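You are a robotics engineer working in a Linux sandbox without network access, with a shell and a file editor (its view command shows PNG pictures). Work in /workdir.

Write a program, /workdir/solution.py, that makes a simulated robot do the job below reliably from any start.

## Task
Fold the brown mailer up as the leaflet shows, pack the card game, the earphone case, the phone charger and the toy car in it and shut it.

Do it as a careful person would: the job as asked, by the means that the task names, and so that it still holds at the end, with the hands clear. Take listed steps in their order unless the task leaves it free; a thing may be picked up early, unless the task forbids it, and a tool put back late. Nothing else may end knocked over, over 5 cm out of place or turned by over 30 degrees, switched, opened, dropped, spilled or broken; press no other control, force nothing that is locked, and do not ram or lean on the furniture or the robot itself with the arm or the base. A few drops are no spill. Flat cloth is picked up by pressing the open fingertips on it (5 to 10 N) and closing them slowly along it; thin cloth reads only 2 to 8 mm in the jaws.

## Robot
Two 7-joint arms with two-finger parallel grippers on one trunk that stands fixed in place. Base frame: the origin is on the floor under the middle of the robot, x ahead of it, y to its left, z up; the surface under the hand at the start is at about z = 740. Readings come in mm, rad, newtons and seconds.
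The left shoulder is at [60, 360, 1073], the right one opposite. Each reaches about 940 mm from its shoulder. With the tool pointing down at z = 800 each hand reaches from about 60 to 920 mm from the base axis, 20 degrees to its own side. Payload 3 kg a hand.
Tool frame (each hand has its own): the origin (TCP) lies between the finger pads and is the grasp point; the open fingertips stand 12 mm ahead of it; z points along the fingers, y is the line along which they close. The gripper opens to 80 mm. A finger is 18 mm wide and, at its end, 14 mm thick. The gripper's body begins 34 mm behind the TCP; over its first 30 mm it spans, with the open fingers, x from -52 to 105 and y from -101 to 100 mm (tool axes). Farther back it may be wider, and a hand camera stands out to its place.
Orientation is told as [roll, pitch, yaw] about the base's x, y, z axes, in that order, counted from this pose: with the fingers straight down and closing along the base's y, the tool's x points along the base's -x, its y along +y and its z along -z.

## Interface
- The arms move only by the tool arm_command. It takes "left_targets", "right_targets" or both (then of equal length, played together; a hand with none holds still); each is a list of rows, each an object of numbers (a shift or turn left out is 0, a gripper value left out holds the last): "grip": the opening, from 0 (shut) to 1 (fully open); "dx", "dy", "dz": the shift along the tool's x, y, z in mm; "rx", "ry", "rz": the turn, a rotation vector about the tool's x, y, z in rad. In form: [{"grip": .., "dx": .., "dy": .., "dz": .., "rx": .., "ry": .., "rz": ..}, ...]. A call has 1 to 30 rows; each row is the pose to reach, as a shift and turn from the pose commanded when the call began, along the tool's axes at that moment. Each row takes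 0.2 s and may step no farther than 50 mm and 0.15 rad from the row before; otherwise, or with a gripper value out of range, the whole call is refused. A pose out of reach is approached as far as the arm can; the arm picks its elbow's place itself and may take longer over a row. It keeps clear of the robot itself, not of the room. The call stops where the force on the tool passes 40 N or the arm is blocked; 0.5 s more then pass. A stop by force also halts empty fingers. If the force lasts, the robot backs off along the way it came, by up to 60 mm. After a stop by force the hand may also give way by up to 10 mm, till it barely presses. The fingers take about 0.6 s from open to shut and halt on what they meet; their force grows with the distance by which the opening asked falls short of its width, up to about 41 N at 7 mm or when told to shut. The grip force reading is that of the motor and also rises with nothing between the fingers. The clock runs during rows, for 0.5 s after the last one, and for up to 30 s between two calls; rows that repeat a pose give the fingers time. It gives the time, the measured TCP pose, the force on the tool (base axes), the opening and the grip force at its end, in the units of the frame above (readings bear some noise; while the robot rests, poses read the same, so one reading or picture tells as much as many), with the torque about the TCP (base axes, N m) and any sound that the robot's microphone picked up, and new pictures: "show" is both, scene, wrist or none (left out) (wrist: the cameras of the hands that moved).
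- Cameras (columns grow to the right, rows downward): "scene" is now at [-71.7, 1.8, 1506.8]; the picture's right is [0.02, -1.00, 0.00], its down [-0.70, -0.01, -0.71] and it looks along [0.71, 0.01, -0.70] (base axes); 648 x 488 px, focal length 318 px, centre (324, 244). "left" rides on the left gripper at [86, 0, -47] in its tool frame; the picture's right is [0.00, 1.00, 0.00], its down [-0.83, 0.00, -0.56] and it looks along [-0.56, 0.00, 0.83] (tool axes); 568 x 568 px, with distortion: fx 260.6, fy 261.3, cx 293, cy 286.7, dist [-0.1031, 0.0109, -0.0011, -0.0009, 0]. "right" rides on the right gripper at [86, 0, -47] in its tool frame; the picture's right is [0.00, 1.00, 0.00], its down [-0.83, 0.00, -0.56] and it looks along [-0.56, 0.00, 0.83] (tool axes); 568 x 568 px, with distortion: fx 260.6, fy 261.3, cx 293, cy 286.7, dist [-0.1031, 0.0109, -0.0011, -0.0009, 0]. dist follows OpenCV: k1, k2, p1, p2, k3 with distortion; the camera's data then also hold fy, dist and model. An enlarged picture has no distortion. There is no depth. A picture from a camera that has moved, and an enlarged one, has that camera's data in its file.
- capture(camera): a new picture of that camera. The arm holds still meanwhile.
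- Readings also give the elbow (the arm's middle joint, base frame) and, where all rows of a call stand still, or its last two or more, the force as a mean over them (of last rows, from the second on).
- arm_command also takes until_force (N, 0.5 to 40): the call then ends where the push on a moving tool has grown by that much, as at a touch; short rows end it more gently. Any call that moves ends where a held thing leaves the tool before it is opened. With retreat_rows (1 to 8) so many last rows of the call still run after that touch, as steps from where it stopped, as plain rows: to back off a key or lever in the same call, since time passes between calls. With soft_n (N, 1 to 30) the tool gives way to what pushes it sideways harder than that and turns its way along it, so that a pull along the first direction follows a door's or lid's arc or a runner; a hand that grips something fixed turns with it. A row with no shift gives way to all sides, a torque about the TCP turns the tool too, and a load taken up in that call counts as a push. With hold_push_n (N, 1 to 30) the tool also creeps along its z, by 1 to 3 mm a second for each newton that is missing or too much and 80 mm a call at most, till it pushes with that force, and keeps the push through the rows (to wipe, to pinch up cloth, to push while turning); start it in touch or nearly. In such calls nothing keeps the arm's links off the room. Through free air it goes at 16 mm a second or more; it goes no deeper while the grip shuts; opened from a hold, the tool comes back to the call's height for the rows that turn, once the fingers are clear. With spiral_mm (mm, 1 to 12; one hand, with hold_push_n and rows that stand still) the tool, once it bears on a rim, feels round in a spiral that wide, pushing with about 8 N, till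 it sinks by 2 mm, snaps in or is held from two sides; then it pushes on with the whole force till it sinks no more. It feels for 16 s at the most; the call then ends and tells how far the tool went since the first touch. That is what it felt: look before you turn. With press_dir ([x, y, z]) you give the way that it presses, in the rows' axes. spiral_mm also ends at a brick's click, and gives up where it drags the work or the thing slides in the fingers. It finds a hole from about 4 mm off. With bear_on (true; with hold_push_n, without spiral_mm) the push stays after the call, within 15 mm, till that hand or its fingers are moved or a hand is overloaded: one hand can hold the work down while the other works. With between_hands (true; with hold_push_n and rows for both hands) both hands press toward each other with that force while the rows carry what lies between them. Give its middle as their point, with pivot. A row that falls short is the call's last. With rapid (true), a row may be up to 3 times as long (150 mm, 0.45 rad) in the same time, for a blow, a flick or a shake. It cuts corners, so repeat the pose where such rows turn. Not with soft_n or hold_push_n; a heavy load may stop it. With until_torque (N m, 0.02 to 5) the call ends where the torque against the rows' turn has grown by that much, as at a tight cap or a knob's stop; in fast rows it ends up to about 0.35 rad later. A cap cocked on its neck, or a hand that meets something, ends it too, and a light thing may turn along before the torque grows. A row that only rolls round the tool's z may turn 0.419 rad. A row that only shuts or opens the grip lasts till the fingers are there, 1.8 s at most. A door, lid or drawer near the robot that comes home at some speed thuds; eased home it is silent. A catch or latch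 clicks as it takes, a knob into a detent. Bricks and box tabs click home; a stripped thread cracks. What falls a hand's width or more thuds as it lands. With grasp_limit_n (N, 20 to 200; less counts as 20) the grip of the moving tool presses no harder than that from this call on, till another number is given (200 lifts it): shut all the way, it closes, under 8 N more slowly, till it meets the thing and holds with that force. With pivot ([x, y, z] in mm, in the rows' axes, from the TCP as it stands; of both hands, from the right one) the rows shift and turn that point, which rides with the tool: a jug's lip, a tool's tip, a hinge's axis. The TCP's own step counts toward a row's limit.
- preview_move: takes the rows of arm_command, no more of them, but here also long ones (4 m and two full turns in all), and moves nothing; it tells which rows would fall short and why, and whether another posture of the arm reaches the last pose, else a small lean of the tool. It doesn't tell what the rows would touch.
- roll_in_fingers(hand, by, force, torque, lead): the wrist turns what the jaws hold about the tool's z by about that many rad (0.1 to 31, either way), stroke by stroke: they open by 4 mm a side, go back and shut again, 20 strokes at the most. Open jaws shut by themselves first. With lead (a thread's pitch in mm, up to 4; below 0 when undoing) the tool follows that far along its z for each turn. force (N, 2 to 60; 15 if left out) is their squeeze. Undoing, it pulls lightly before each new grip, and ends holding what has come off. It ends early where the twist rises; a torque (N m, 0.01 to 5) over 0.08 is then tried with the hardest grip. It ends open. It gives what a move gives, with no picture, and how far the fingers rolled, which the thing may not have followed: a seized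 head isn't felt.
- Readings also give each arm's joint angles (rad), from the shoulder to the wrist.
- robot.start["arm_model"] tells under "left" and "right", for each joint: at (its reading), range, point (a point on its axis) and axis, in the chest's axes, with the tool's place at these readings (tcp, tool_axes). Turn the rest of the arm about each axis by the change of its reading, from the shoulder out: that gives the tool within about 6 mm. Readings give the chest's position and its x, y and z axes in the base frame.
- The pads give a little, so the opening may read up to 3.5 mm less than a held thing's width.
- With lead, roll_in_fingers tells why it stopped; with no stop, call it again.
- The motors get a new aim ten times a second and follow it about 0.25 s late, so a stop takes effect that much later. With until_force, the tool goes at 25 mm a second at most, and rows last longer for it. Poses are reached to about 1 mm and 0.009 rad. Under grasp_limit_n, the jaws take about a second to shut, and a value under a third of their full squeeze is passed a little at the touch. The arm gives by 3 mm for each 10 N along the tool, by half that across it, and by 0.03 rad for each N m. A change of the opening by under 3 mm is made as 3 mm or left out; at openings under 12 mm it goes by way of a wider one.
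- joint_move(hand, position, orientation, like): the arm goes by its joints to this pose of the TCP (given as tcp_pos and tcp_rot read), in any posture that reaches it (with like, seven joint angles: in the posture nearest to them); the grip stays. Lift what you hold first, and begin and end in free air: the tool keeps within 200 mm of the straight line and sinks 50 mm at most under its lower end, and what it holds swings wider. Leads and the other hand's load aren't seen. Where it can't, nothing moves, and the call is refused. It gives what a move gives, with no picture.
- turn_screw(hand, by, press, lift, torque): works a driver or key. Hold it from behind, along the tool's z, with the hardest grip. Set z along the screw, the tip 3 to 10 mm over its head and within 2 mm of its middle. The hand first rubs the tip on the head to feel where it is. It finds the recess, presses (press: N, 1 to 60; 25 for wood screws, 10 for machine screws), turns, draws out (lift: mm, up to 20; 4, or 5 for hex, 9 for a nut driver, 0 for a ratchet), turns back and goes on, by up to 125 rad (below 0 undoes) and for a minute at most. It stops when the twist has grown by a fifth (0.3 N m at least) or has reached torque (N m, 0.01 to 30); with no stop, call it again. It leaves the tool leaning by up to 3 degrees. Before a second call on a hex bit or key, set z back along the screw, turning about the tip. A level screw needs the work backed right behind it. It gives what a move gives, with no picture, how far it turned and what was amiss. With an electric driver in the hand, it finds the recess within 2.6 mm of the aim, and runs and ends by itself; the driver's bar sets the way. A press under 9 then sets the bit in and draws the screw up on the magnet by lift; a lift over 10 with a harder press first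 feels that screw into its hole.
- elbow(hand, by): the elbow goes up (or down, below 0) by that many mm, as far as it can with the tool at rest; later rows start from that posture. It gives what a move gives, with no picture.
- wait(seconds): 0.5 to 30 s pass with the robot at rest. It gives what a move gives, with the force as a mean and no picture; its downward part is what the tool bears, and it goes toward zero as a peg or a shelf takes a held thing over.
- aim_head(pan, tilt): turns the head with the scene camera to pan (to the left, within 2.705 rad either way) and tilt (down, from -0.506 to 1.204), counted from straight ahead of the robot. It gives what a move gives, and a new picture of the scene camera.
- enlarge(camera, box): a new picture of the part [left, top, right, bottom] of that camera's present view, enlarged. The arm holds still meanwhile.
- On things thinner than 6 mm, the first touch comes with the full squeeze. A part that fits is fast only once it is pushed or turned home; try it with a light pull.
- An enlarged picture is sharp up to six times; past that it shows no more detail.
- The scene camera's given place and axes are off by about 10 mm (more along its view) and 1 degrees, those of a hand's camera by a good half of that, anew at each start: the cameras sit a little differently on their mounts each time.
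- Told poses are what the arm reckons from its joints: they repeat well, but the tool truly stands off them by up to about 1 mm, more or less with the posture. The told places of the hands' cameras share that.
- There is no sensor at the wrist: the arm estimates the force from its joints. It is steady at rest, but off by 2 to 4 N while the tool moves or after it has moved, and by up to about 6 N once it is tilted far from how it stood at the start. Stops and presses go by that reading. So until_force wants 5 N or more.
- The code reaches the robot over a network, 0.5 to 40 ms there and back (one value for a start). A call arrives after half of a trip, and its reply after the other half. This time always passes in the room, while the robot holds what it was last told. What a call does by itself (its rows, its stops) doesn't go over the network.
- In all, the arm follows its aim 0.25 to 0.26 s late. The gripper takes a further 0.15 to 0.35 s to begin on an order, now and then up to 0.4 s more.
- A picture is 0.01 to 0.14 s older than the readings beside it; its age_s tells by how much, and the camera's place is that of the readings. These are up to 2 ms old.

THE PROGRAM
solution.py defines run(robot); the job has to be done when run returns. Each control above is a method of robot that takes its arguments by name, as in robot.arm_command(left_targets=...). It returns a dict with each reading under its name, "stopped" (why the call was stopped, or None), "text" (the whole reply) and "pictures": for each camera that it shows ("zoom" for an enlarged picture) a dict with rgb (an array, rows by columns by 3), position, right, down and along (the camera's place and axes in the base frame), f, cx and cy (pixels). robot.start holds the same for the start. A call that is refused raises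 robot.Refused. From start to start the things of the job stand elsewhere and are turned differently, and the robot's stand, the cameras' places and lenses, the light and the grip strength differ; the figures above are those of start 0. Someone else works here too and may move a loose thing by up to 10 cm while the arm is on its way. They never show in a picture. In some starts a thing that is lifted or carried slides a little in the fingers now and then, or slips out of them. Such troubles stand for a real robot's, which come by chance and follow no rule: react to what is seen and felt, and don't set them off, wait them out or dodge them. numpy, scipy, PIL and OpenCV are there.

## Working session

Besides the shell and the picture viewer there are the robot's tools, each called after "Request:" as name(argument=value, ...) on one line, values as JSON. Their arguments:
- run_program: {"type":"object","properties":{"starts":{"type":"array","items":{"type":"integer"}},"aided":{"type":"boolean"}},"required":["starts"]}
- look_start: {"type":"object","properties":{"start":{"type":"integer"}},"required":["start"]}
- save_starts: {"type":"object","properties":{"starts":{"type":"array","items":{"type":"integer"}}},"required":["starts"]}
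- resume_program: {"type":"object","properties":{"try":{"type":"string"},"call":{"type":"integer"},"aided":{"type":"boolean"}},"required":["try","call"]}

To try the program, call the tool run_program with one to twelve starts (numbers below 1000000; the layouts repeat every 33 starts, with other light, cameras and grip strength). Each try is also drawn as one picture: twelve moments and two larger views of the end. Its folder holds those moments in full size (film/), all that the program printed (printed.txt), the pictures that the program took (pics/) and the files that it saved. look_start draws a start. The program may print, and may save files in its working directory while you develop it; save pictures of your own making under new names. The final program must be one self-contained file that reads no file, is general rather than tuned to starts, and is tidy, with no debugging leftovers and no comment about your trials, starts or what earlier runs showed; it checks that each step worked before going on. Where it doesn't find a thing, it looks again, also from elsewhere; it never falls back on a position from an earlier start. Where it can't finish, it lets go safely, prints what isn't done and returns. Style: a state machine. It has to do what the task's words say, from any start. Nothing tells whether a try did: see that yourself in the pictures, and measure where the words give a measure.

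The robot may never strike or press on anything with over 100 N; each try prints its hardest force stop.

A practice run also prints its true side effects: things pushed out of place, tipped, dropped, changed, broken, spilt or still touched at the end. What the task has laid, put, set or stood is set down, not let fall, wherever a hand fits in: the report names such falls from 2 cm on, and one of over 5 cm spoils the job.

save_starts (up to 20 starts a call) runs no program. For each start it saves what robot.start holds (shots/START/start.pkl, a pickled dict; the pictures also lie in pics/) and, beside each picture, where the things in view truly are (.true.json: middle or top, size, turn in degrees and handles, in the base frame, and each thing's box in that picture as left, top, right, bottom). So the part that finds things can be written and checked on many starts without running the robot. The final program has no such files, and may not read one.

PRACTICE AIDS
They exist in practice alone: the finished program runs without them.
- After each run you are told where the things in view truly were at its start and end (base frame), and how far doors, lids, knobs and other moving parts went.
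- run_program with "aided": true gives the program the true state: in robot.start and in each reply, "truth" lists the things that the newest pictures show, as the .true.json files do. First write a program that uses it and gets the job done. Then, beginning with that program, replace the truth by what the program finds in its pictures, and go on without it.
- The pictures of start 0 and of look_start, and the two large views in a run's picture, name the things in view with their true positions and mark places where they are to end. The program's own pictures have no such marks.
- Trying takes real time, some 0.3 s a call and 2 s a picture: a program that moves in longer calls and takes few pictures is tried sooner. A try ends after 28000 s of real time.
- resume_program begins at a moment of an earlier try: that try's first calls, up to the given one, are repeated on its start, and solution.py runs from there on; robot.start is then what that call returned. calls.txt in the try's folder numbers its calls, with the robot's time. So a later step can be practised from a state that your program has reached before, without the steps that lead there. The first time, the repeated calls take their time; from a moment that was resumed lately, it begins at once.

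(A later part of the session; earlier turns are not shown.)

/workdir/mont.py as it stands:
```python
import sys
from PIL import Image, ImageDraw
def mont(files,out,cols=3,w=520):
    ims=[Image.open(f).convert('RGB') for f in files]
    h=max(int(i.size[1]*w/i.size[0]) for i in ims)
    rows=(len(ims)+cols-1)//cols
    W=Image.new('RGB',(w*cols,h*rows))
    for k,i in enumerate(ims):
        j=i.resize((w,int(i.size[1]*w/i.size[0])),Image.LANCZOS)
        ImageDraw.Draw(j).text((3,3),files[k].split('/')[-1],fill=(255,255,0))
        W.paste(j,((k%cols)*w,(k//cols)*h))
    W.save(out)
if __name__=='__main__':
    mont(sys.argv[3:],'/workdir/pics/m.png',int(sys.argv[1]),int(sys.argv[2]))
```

Request:
resume_program(try="034_start3", call=180, aided=true)

```text
start 3: the program ran to its end; ended at 303 s after 25 calls; force stops 0; side effects: none; picture: runs/035_start3/film.png
truly, at the start (base frame, mm): brown mailer middle [608.0, 56.0, 741.0], turned 3.0 degrees; card game middle [704.0, -373.0, 753.0], turned -151.0 degrees; brown mailer inside top [608.0, 60.0, 743.0], turned 3.0 degrees; earphone case middle [769.0, -326.0, 755.0], turned -60.0 degrees; phone charger middle [717.0, -245.0, 755.0], turned -66.0 degrees; toy car middle [646.0, -288.0, 754.0], turned -50.0 degrees; brown mailer back wall middle [603.0, 142.0, 741.0], turned to -0.0 degrees (shut 90.0, open 0.0); brown mailer lid middle [598.0, 225.0, 741.0], turned to -0.0 degrees (shut 90.0, open 0.0); brown mailer left back ear middle [488.0, 133.0, 741.0], turned to 0.0 degrees (shut 90.0, open 0.0); brown mailer right back ear middle [718.0, 147.0, 741.0], turned to 0.0 degrees (shut 90.0, open 0.0); brown mailer left outer wall middle [486.0, 49.0, 741.0], turned to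 -0.0 degrees (shut 90.0, open 0.0); brown mailer right outer wall middle [730.0, 64.0, 741.0], turned to -0.0 degrees (shut 90.0, open 0.0); brown mailer front wall middle [613.0, -29.0, 741.0], turned to 0.0 degrees (shut 90.0, open 0.0); brown mailer left lid wing middle [495.0, 220.0, 741.0], turned to 0.0 degrees (shut 90.0, open 0.0); brown mailer right lid wing middle [701.0, 233.0, 741.0], turned to 0.0 degrees (shut 90.0, open 0.0); brown mailer left wall top middle [453.0, 47.0, 741.0], turned to -0.0 degrees (shut 90.0, open 0.0)
truly, at the end (base frame, mm): brown mailer middle [554.0, 118.0, 741.0], turned -90.0 degrees; card game middle [554.0, 153.0, 751.0], turned -90.0 degrees; brown mailer inside top [558.0, 118.0, 743.0], turned -90.0 degrees; earphone case middle [557.0, 86.0, 753.0], turned -1.0 degrees; phone charger middle [566.0, 85.0, 773.0], turned -1.0 degrees; toy car middle [556.0, 151.0, 769.0], turned 0.0 degrees; brown mailer right lid wing middle [590.0, 23.0, 854.0], turned to 53.5 degrees (shut 90.0, open 0.0); brown mailer left lid wing middle [590.0, 213.0, 854.0], turned to 52.2 degrees (shut 90.0, open 0.0); brown mailer right wall top middle [554.0, 28.0, 800.0], turned to 81.9 degrees (shut 90.0, open 0.0); brown mailer left wall top middle [554.0, 208.0, 800.0], turned to 81.4 degrees (shut 90.0, open 0.0); brown mailer right outer wall middle [554.0, 25.0, 771.0], turned to 89.6 degrees (shut 90.0, open 0.0); brown mailer left outer wall middle [554.0, 212.0, 771.0], turned to 89.6 degrees (shut 90.0, open 0.0); brown mailer right inner wall middle [554.0, 32.0, 772.0], turned to 97.3 degrees (shut 90.0, open 0.0); brown mailer left inner wall middle [554.0, 205.0, 772.0], turned to 97.8 degrees (shut 90.0, open 0.0); brown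 mailer right back ear middle [585.0, 28.0, 769.0], turned to 89.5 degrees (shut 90.0, open 0.0); brown mailer right front ear middle [523.0, 28.0, 769.0], turned to 89.5 degrees (shut 90.0, open 0.0)
truly, parts that move: brown mailer back wall turns from 90 (shut) to 0 (open) degrees: -0 at the start, -0 to 90.8 on the way, 90.7 at the end; brown mailer lid turns from 90 (shut) to 0 (open) degrees: -0 at the start, -20.2 to -0 on the way, -13.9 at the end; brown mailer left back ear turns from 90 (shut) to 0 (open) degrees: 0 at the start, 0 to 89.5 on the way, 89.5 at the end; brown mailer right back ear turns from 90 (shut) to 0 (open) degrees: 0 at the start, 0 to 89.5 on the way, 89.5 at the end; brown mailer left outer wall turns from 90 (shut) to 0 (open) degrees: -0 at the start, -0 to 89.6 on the way, 89.6 at the end; brown mailer right outer wall turns from 90 (shut) to 0 (open) degrees: -0 at the start, -0 to 89.6 on the way, 89.6 at the end; brown mailer front wall turns from 90 (shut) to 0 (open) degrees: 0 at the start, 0 to 89.8 on the way, 89.8 at the end; brown mailer left lid wing turns from 90 (shut) to 0 (open) degrees: 0 at the start, 0 to 99.2 on the way, 52.2 at the end
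at wings t=277 l[-113.   81.  125.] F[-1.  0.  2.] g50 r[113.  80. 125.] F[ 0. -1.  1.] g50
  TRUTH  ([563.0, 119.0, 741.0], -90.0, 0) Lo=90 Lt=81 Ro=90 Rt=82 Ri=97 lid=-20 tuck=-0 RBe=90 Lw=4 Rw=-0
   TXT ['stopped in row 12 (right hand): the held thing left the tool; the commanded pose is now the measured one']
prebent t=281 l[-101.   56.  134.] F[-3.  1. -1.] g6 r[101.  57. 133.] F[ 3. -1. -2.] g6
  TRUTH  ([563.0, 118.0, 742.0], -89.0, 0) Lt=81 Li=98 Ro=90 Rt=82 Ri=97 lid=-16 tuck=-0 RBe=90 Lw=46 Rw=48
behind t=286 l[-144.   65.  127.] F[-1.  2.  2.] g0 r[145.  66. 127.] F[-1. -1.  1.] g0
  TRUTH  ([563.0, 119.0, 741.0], -90.0, 0) Lo=90 Lt=81 Li=98 Ro=90 Rt=82 Ri=97 lid=-16 RBe=90 Lw=20 Rw=21
bent t=288 l[-93.  27. 136.] F[-3.  1.  3.] g0 r[ 93.  28. 136.] F[2. 0. 0.] g0
  TRUTH  ([562.0, 119.0, 741.0], -90.0, 0) Lo=90 Lt=81 Li=98 Ro=90 Rt=82 Ri=97 lid=-14 RBe=90 Lw=88 Rw=87
eased t=290 l[-135.   44.  132.] F[-1.  1.  2.] g0 r[135.  44. 132.] F[ 0. -1. -1.] g0
  TRUTH  ([562.0, 119.0, 741.0], -90.0, 0) Lo=90 Lt=81 Li=98 Ro=90 Rt=82 Ri=97 lid=-14 RBe=90 Lw=42 Rw=42
squeezed t=293 l[-87.  31. 134.] F[-3.  1.  1.] g0 r[ 87.  32. 135.] F[3. 1. 1.] g0
  TRUTH  ([556.0, 118.0, 741.0], -90.0, 0) Lo=90 Lt=81 Li=98 Rt=82 Ri=97 lid=-14 tuck=-0 RBe=90 Lw=99 Rw=102
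half t=295 l[-87.   4. 112.] F[-2.  1.  4.] g0 r[ 87.   4. 111.] F[ 1. -1.  1.] g0
  TRUTH  ([555.0, 118.0, 741.0], -90.0, 0) Lo=90 Lt=81 Li=98 Ro=90 Rt=82 Ri=97 RFe=90 RBe=90 Lw=95 Rw=98
lowered t=298 l[-88. -15.  75.] F[-1. -0.  2.] g0 r[ 87. -15.  75.] F[ 0. -1. -0.] g0
  TRUTH  ([554.0, 118.0, 741.0], -90.0, 0) Lo=90 Lt=81 Li=98 Ro=90 Rt=82 Ri=97 RFe=90 RBe=90 Lw=65 Rw=66
wings t=300 l[-152.    3.  110.] F[-0.  0.  2.] g0 r[152.   3. 110.] F[-1.  0. -1.] g0
  TRUTH  ([554.0, 118.0, 741.0], -90.0, 0) Lo=90 Lt=81 Li=98 Ro=90 Rt=82 Ri=97 RFe=90 RBe=90 Lw=52 Rw=54
  TRUTH cam left ([554.0, 118.0, 741.0], -90.0, 0) Lo=90 Lt=81 Li=98 Ro=90 Rt=82 Ri=97 RFe=90 RBe=90 Lw=52 Rw=54
  TRUTH cam right ([554.0, 118.0, 741.0], -90.0, 0) Lo=90 Lt=81 Li=98 Ro=90 Rt=82 Ri=97 LBe=90 RBe=90 Lw=52 Rw=54
  TRUTH locate ([554.0, 118.0, 741.0], -90.0, 0) Lo=90 Lt=81 Li=98 Ro=90 Rt=82 Ri=97 LBe=90 RBe=90 Lw=52 Rw=54
```

```bash
cd /workdir && P=runs/035_start3/pics; ls $P | grep png | tr '\n' ' '; python mont.py 4 480 $(ls $P/*zoom.png | tail -8) $P/*left.png $P/*right.png; grep -h -o '"name": "brown mailer lid"[^}]*' $P/*.json | head
```

```text
219_scene.png 220_zoom.png 223_zoom.png 226_zoom.png 228_zoom.png 230_zoom.png 233_zoom.png 235_zoom.png 237_zoom.png 239_zoom.png 240_left.png 241_right.png 243_zoom.png 
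```

View /workdir/pics/m.png

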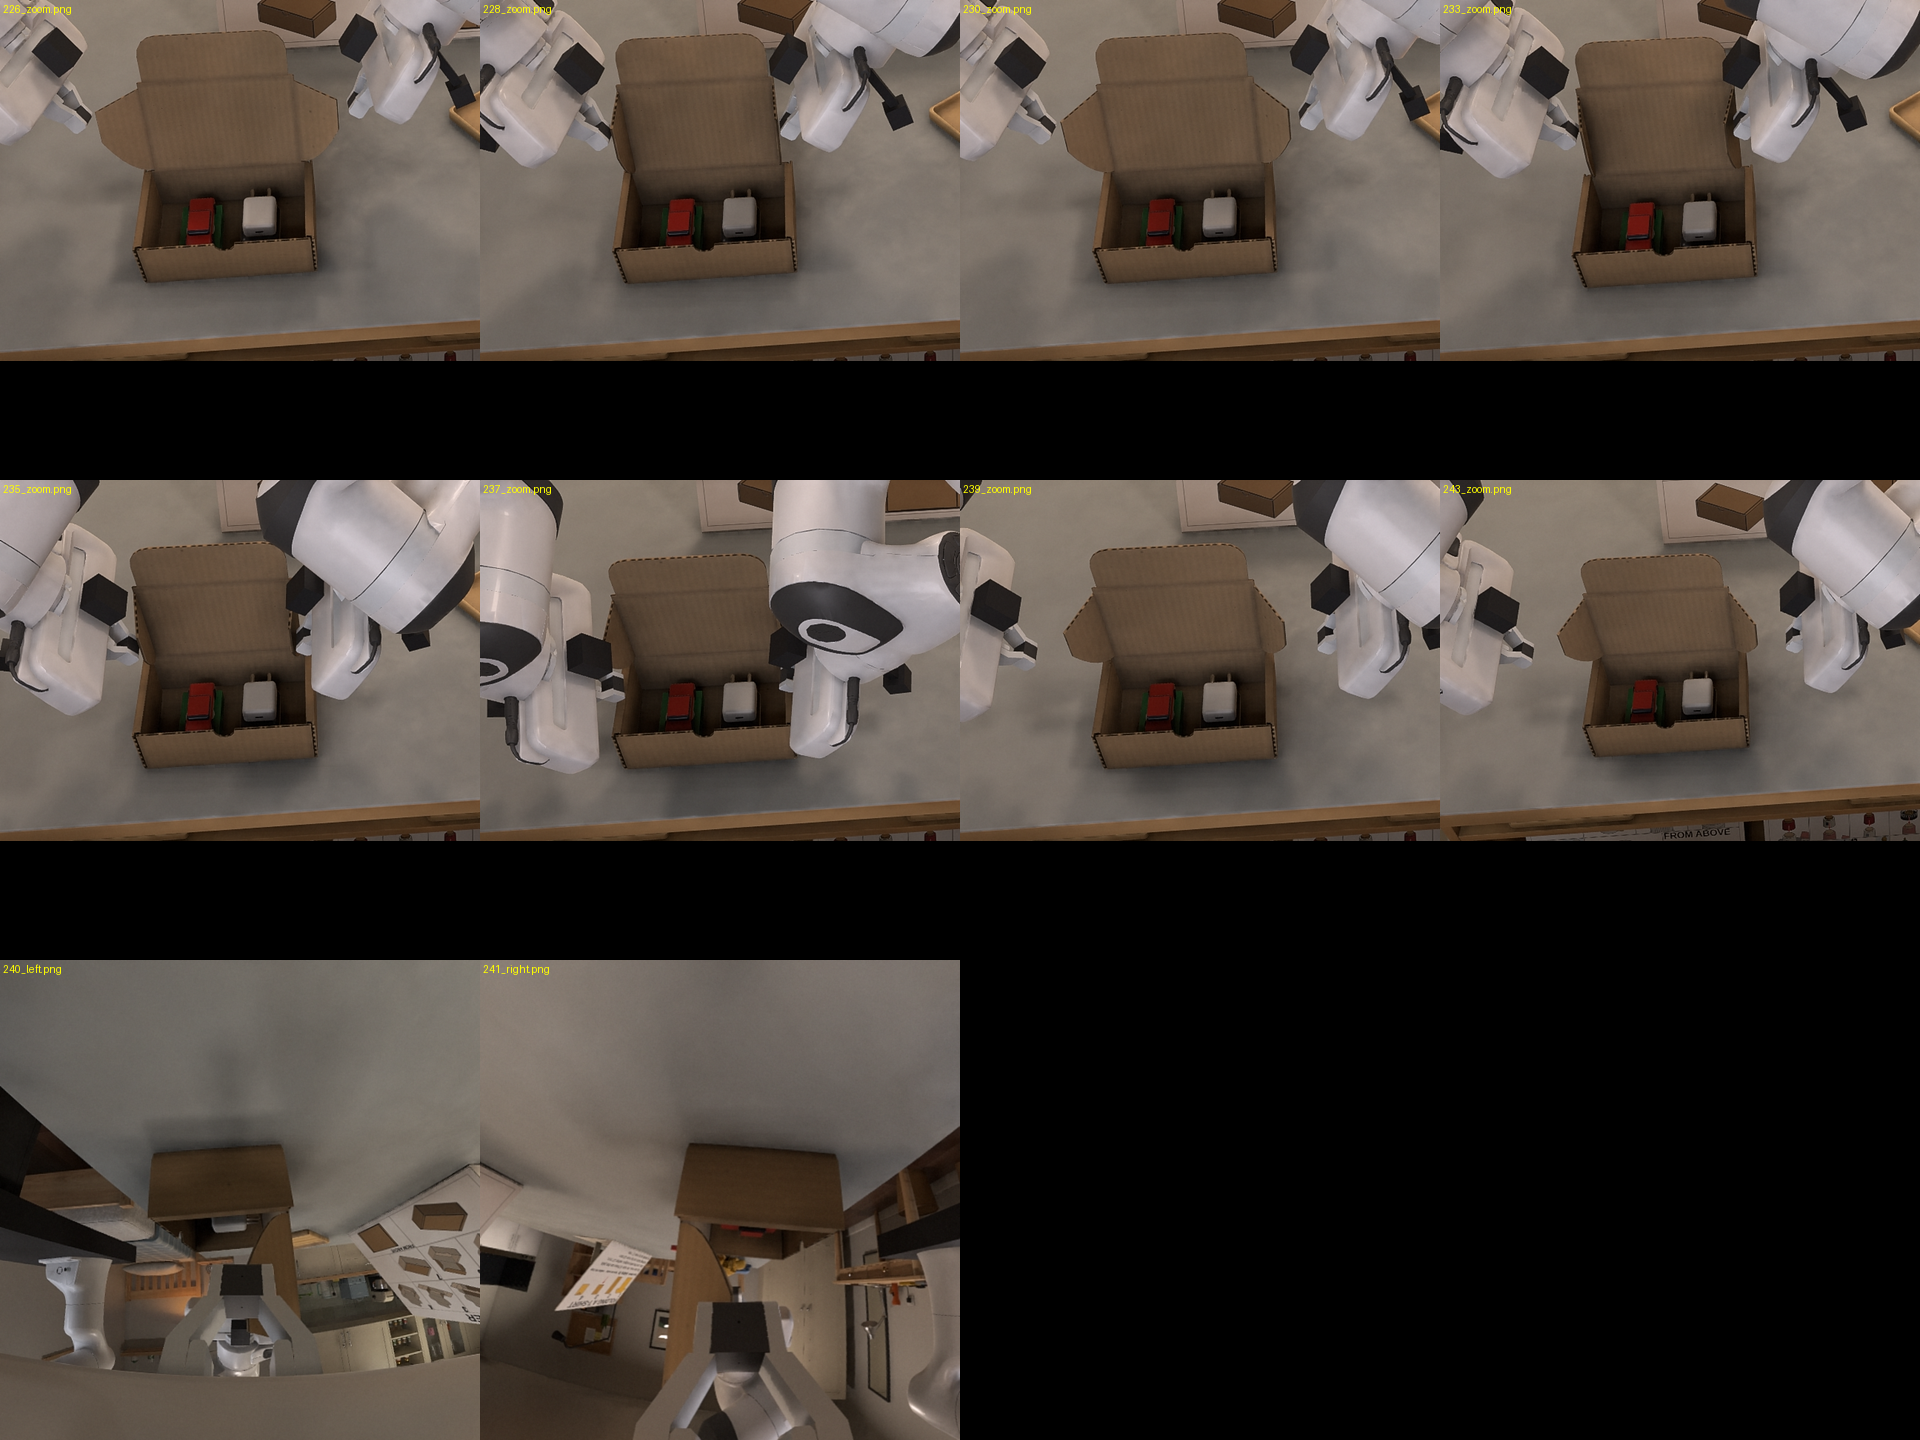

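```bash
cd /workdir && for r in 028 029 030 033; do echo == $r; grep -A2 -E "^(front ear|back ear|pinch|pull|ears)" runs/${r}_start3/printed.txt | grep -v " l q" | cut -c1-170; done
```

```text
== 028
front ear t=90 l[-69. -57.  40.] F[-1. -3.  2.] g3 r[ 56. -35.  32.] F[1. 2. 0.] g0
  TRUTH  ([495.0, 151.0, 742.0], -131.0, 0) Lo=0 Lt=-0 Li=0 Ro=0 Rt=-0 F=90 B=48 LFe=-19 RFe=172 RBe=0
back ear t=97 l[-68. -56.  39.] F[-2.  0.  2.] g3 r[52. 50. 34.] F[ 0. -1. -0.] g0
  TRUTH  ([497.0, 150.0, 742.0], -130.0, 0) Lo=0 Lt=-0 Ro=0 F=90 B=41 lid=13 LFe=-19 RFe=88 RBe=-1 Rw=0
pinch t=101 l[-68. -56.  39.] F[-1.  1.  2.] g3 r[91. 41. 42.] F[ 1. -0.  1.] g0
  TRUTH  ([497.0, 150.0, 742.0], -130.0, 0) Lo=0 Lt=-0 Ro=0 Rt=-0 F=90 B=41 LFe=-19 RFe=88 RBe=-1 Rw=0
pull t=103 l[-68. -56.  39.] F[-2.  0. -0.] g3 r[91. 24. 31.] F[ 1. -1.  0.] g0
  TRUTH  ([497.0, 150.0, 742.0], -130.0, 0) Lo=0 Lt=-0 Ro=0 Rt=-0 Ri=0 F=90 B=41 LFe=-19 RFe=88 RBe=-1
ears t=105 l[-68. -56.  39.] F[-2. -0.  0.] g3 r[ 91.  24. 101.] F[ 1. -0. -0.] g30
  TRUTH  ([497.0, 150.0, 742.0], -130.0, 0) Lo=0 Lt=-0 Li=-0 Ro=0 Rt=-0 F=90 LFe=-19 RFe=88 RBe=-1 Rw=0
up t=112 l[-69. -56.  39.] F[-2. -0.  1.] g3 r[121.  -6.  83.] F[ 2. -0.  2.] g55
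== 029
front ear t=86 l[-67. -57.  39.] F[-1. -2. -0.] g3 r[ 56. -35.  32.] F[1. 3. 2.] g0
  TRUTH  ([497.0, 153.0, 742.0], -130.0, 0) Lo=0 Lt=-0 Ro=0 Rt=-0 F=90 B=73 LFe=-1 RFe=172 LBe=-5 RBe=-5
back ear t=93 l[-67. -56.  40.] F[-1.  1.  2.] g3 r[51. 50. 34.] F[ 2. -1. -1.] g0
  TRUTH  ([498.0, 152.0, 742.0], -130.0, 0) Lo=0 Lt=-0 Ro=0 F=90 B=62 lid=-29 LFe=-1 RFe=88 RBe=162 Rw=0
pinch t=98 l[-67. -56.  40.] F[-1.  1.  1.] g3 r[91. 40. 42.] F[-0.  0.  0.] g3
  TRUTH  ([498.0, 152.0, 742.0], -130.0, 0) Lo=0 Lt=-0 Ro=0 Rt=-0 F=90 B=61 LFe=-1 RFe=88 RBe=90 Rw=0
pull t=99 l[-67. -56.  40.] F[-0.  1.  3.] g3 r[91. 24. 32.] F[1. 0. 2.] g3
  TRUTH  ([498.0, 152.0, 742.0], -130.0, 0) Lo=0 Ro=0 Rt=-0 Ri=0 F=90 B=87 LFe=-1 RFe=88 RBe=90 Rw=0
ears t=102 l[-67. -56.  40.] F[-0.  1.  2.] g3 r[ 91.  25. 101.] F[ 1. -1. -1.] g30
  TRUTH  ([498.0, 152.0, 742.0], -130.0, 0) Lo=0 Lt=-0 Ro=0 Rt=-0 F=90 lid=-29 LFe=-1 RFe=88 RBe=83 Rw=0
== 030
front ear t=86 l[-56. -35.  34.] F[-1.  3. -0.] g0 r[ 69. -57.  40.] F[-0. -2.  3.] g3
  TRUTH  ([559.0, 120.0, 742.0], -90.0, 0) Lo=0 Lt=-0 Ro=0 Rt=-0 F=90 B=86 LFe=172 RFe=-1 LBe=-31 RBe=-30
back ear t=93 l[-52.  51.  35.] F[-2. -0.  1.] g0 r[ 69. -56.  40.] F[ 1.  1. -0.] g3
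  TRUTH  ([563.0, 119.0, 743.0], -91.0, 1) Lo=-2 Ro=1 Rt=0 F=90 B=75 lid=-18 LFe=88 RFe=-1 LBe=172 Lw=4
pinch t=98 l[-91.  37.  41.] F[0. 0. 0.] g3 r[ 68. -57.  40.] F[-2.  1. -0.] g3
  TRUTH  ([560.0, 121.0, 743.0], -90.0, 1) Lo=-2 Lt=1 Ro=1 Rt=0 F=90 B=78 LFe=88 RFe=-1 LBe=90 Lw=4
pull t=99 l[-91.  26.  36.] F[1. 1. 8.] g3 r[ 68. -57.  40.] F[-1. -0. -0.] g3
  TRUTH  ([559.0, 121.0, 744.0], -90.0, 2) Lo=1 Lt=1 Li=1 Ro=1 F=92 B=92 LFe=88 RFe=-1 LBe=90 Lw=4
ears t=102 l[-91.  24. 102.] F[-0. -1.  0.] g30 r[ 69. -57.  40.] F[ 1. -0.  1.] g3
  TRUTH  ([560.0, 120.0, 742.0], -90.0, 0) Lo=0 Ro=1 Rt=0 F=90 B=89 lid=-18 LFe=88 RFe=-1 LBe=88 Lw=4
== 033
front ear t=140 l[-57. -56.  40.] F[-1. -2.  1.] g3 r[ 57. -35.  33.] F[ 0.  2. -1.] g0
  TRUTH  ([560.0, 119.0, 742.0], -91.0, 0) Lo=90 Lt=81 Li=98 Ro=0 Rt=1 F=90 B=88 LFe=90 RFe=172 LBe=90
back ear t=148 l[-58. -54.  41.] F[-2.  5.  2.] g3 r[53. 49. 34.] F[ 1. -4. -0.] g0
  TRUTH  ([566.0, 122.0, 742.0], -88.0, 1) Lo=90 Lt=81 Li=98 Ro=0 F=89 B=87 LFe=90 RFe=89 RBe=172 Rw=0
pinch t=152 l[-57. -55.  41.] F[2. 2. 1.] g3 r[91. 35. 41.] F[-3. -2.  0.] g2
  TRUTH  ([562.0, 119.0, 742.0], -90.0, 0) Lo=90 Lt=81 Li=98 Ro=0 Rt=1 F=89 LFe=90 RFe=89 RBe=90 Rw=0
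pull t=153 l[-57. -55.  40.] F[2. 1. 1.] g3 r[91. 31. 41.] F[-3.  1.  6.] g2
  TRUTH  ([562.0, 119.0, 743.0], -90.0, 1) Lo=90 Lt=81 Li=98 Ro=0 Rt=1 F=90 LFe=90 RFe=89 RBe=90 Rw=-0
ears t=156 l[-58. -55.  40.] F[-1.  1.  1.] g3 r[ 92.  31. 107.] F[-0. -0. -1.] g30
  TRUTH  ([562.0, 120.0, 742.0], -90.0, 0) Lo=90 Lt=81 Li=98 F=90 lid=-21 LFe=90 RFe=89 LBe=90 RBe=89 Rw=-0
```

```bash
cd /workdir && cat lib.py && cat mk.sh
```

```text
import numpy as np, cv2
from scipy.spatial.transform import Rotation as Rot
np.set_printoptions(precision=1,suppress=True,linewidth=200)
R0=np.diag([-1.,1,-1])
D=np.pi/180
def rpy2R(r): return Rot.from_euler('xyz',r).as_matrix()@R0
def R2rpy(R): return Rot.from_matrix(R@R0).as_euler('xyz')
def rv(v): return Rot.from_rotvec(v).as_matrix()
def Rz(a): return rv([0,0,a*D])
def Rx(a): return rv([a*D,0,0])
def Ry(a): return rv([0,a*D,0])
def V(*a): return np.array(a,float)
def logR(R): return Rot.from_matrix(R).as_rotvec()
HANDS=('left','right')
SH={'left outer wall':'Lo','left wall top':'Lt','left inner wall':'Li','right outer wall':'Ro','right wall top':'Rt','right inner wall':'Ri',
 'front wall':'F','back wall':'B','lid':'lid','tuck flap':'tuck','left front ear':'LFe','right front ear':'RFe','left back ear':'LBe','right back ear':'RBe','left lid wing':'Lw','right lid wing':'Rw'}
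class Bot:
    def __init__(s,robot):
        s.r=robot; s.last=robot.start; s.p={}; s.R={}; s.g={}
        for h in HANDS: s.sync(h); s.g[h]=None
        s.o=V(0,0,740); s.M=np.eye(3); s.ang={}; s.n=0; s.heard=[]
    def sync(s,h):
        s.p[h]=np.array(s.last[h+'_tcp_pos'],float); s.R[h]=rpy2R(s.last[h+'_tcp_rot'])
    def frame(s,x,y,yaw): s.o=V(x,y,740); s.M=Rz(yaw)
    def W(s,tip,R,off=(0,0,12)):
        """pose of tcp in base, for tool point off at tip (mailer frame)"""
        Rw=s.M@R
        return s.o+s.M@np.array(tip,float)-Rw@np.array(off,float),Rw
    def tip(s,h,off=(0,0,12)):
        p=np.array(s.last[h+'_tcp_pos']); R=rpy2R(s.last[h+'_tcp_rot'])
        return s.M.T@(p+R@np.array(off,float)-s.o)
    def F(s,h): return s.M.T@np.array(s.last[h+'_wrist_force'])
    def dense(s,h,way,step,turn):
        out=[]; p,R=s.p[h],s.R[h]; cnt=[]
        for w in way:
            d=np.linalg.norm(w[0]-p); a=np.linalg.norm(logR(R.T@w[1]))
            cnt.append(int(max(np.ceil(d/step-1e-6),np.ceil(a/turn-1e-6),1))); p,R=w[0],w[1]
        return cnt
    def run(s,ways,step=40,turn=.13,say=True,tag='',**kw):
        cn=[s.dense(h,w,step,turn) for h,w in ways.items()]
        cnt=np.max(cn,0); seq={}
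        for h,way in ways.items():
            p,R=s.p[h],s.R[h]; seq[h]=[]
            for w,n in zip(way,cnt):
                r=logR(R.T@w[1])
                for i in range(1,n+1):
                    seq[h].append((p+(w[0]-p)*i/n,R@rv(r*i/n),w[2] if len(w)>2 else None))
                p,R=w[0],w[1]
        N=int(sum(cnt)); k=0
        while k<N:
            m=min(30,N-k)
            for h in ways:
                for j in range(m):
                    if np.linalg.norm(logR(s.R[h].T@seq[h][k+j][1]))>2.9: m=j; break
            args={}
            for h in ways:
                rows=[]
                for p,R,g in seq[h][k:k+m]:
                    row=dict(zip(('dx','dy','dz','rx','ry','rz'),map(float,np.r_[s.R[h].T@(p-s.p[h]),logR(s.R[h].T@R)])))
                    if g is not None: row['grip']=float(np.clip(g/80,0,1)); s.g[h]=g
                    rows.append(row)
                args[h+'_targets']=rows
            s.last=r=s.r.arm_command(**args,**kw); k+=m
            bad=r['stopped'] is not None
            for h in ways:
                s.p[h],s.R[h]=seq[h][k-1][:2]
                e=np.linalg.norm(np.array(r[h+'_tcp_pos'])-s.p[h]); ea=np.linalg.norm(logR(s.R[h].T@rpy2R(r[h+'_tcp_rot'])))
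                if bad or e>22 or ea>.1 or 'hold_push_n' in kw or 'soft_n' in kw:
                    if not bad and 'hold_push_n' not in kw and 'soft_n' not in kw: print('   OFF',h,round(e,1),round(ea,3))
                    s.sync(h)
            extra=[l for l in r['text'].split('\n') if l and not l.startswith(('left_','right_','time:','chest ','head ','left joints allow','right joints allow'))]
            extra=[l.replace('the commanded pose now lies on the row\'s line, as far along as the tool got','').replace('the force on the tool changed by as much as was asked','touch')[:200] for l in extra]
            if extra: print('   TXT',extra)
            s.heard+=[l for l in extra if l.startswith('heard') and 'click' in l]
            if bad and 'left the tool' in r['stopped']+r['text']:
                import re
                row=k-m+int(re.search(r'stopped in row (\d+)',r['text']).group(1)); i=int(np.searchsorted(np.cumsum(cnt),max(row-1,1)))
                return s.run({h:w[i:] for h,w in ways.items()},step=np.resize(step,len(cnt))[i:],turn=turn,say=say,**kw)
            if bad: break
        if say: print(tag,'t=%.0f'%r['time'],*[f"{h[0]} tip{s.tip(h)} F{s.F(h)} g{r[h+'_finger_gap']}" for h in ways])
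        return r
    def go(s,h,*way,**kw): return s.run({h:way},**kw)
    def to(s,h,tip,R,g=None,off=(0,0,12),**kw): return s.run({h:[s.W(tip,R,off)+(g,)]},**kw)
    def wait(s,t): s.last=s.r.wait(seconds=t)
    def truth(s,r,say=True,tag=''):
        a={}; pose=None
        for t in r.get('truth',[]):
            n=t['name']
            if n=='brown mailer': pose=t
            if n[13:] in SH: a[SH[n[13:]]]=t['now']
        s.ang.update(a); s.things={t['name']:t for t in r.get('truth',[])}
        if pose: s.pose=pose
        if say: print('  TRUTH',tag,(pose['centre'],pose['yaw'],pose['tilt']) if pose else None,' '.join(f'{k}={a[k]:.0f}' for k in SH.values() if k in a))
        return a
    def look(s,tag='',size=200,reframe=False,cam='scene',at=(0,40,40)):
        if cam=='scene':
            if not hasattr(s,'sc'): s.sc=s.r.capture(camera='scene')['pictures']['scene']
            c=s.sc; d=s.o+s.M@np.array(at,float)-c['position']; z=d@c['along']
            u=c['cx']+c['f']*(d@c['right'])/z; v=c['cy']+c['f']*(d@c['down'])/z
            r=s.r.enlarge(camera='scene',box=[int(u-size/2),int(v-size*.375),int(u+size/2),int(v+size*.375)])
        else: r=s.r.capture(camera=cam)
        a=s.truth(r,tag=tag)
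        if reframe: s.frame(s.pose['centre'][0],s.pose['centre'][1],s.pose['yaw'])
        return a
def T(yaw=0,lx=0,ly=0):
    """tool orientation in the mailer frame: yaw 0 = camera toward -x, closing along y; lean: body leans toward +x by lx, +y by ly (deg)"""
    return rv([-ly*D,lx*D,0])@Rz(yaw)@R0
def _move(s,step=40,turn=.13,**kw):
    ways={h:[(s.o+s.M@w[0],s.M@w[1],w[2]) for w in kw.pop(h)] for h in ('left','right') if h in kw}
    n=max(map(len,ways.values()))
    ways={h:w+[w[-1]]*(n-len(w)) for h,w in ways.items()}
    r=s.run(ways,step=step,turn=turn,say=False,**kw)
    if r['stopped'] and 'until_force' not in kw and getattr(s,'strict',True): s.see('STOP'); raise Halt()
    return r
def _dense(s,h,way,step,turn):
    st=np.resize(step,len(way)) if np.ndim(step) else [step]*len(way); p,R=s.p[h],s.R[h]; cnt=[]
    for w,t in zip(way,st):
        cnt.append(int(max(np.ceil(np.linalg.norm(w[0]-p)/t-1e-6),np.ceil(np.linalg.norm(logR(R.T@w[1]))/turn-1e-6),1))); p,R=w[0],w[1]
    return cnt
def _see(s,tag,size=180,**kw):
    print(tag,'t=%.0f'%s.last['time'],*[f"{h[0]}{s.tip(h).round()} F{s.F(h).round()} g{s.last[h+'_finger_gap']:.0f}" for h in HANDS])
    if getattr(s,'joints',0): print('    ',*[f"{h[0]} q{np.array(s.last[h+'_joint angles']).round(1)} el{np.array(s.last[h+'_elbow']).round()}" for h in HANDS])
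    s.look('',size=size)
def _locate(s):
    s.look('locate',reframe=True)
Bot.here=lambda s,h,g=None:(s.M.T@(s.p[h]-s.o),s.M.T@s.R[h],g)
class Halt(Exception): pass
Bot.move=_move; Bot.dense=_dense; Bot.see=_see; Bot.locate=_locate
def run(robot):
    b=Bot(robot)
    try: main(b,robot)
    except Halt: print('halted')
def _was(s,**poses):
    for h,p in poses.items(): s.p[h],s.R[h]=s.o+s.M@p[0],s.M@p[1]; s.g[h]=p[2]
Bot.was=_was
#!/bin/sh
cd /workdir; cat lib.py cho.py exp/$1.py > solution.py; date
```

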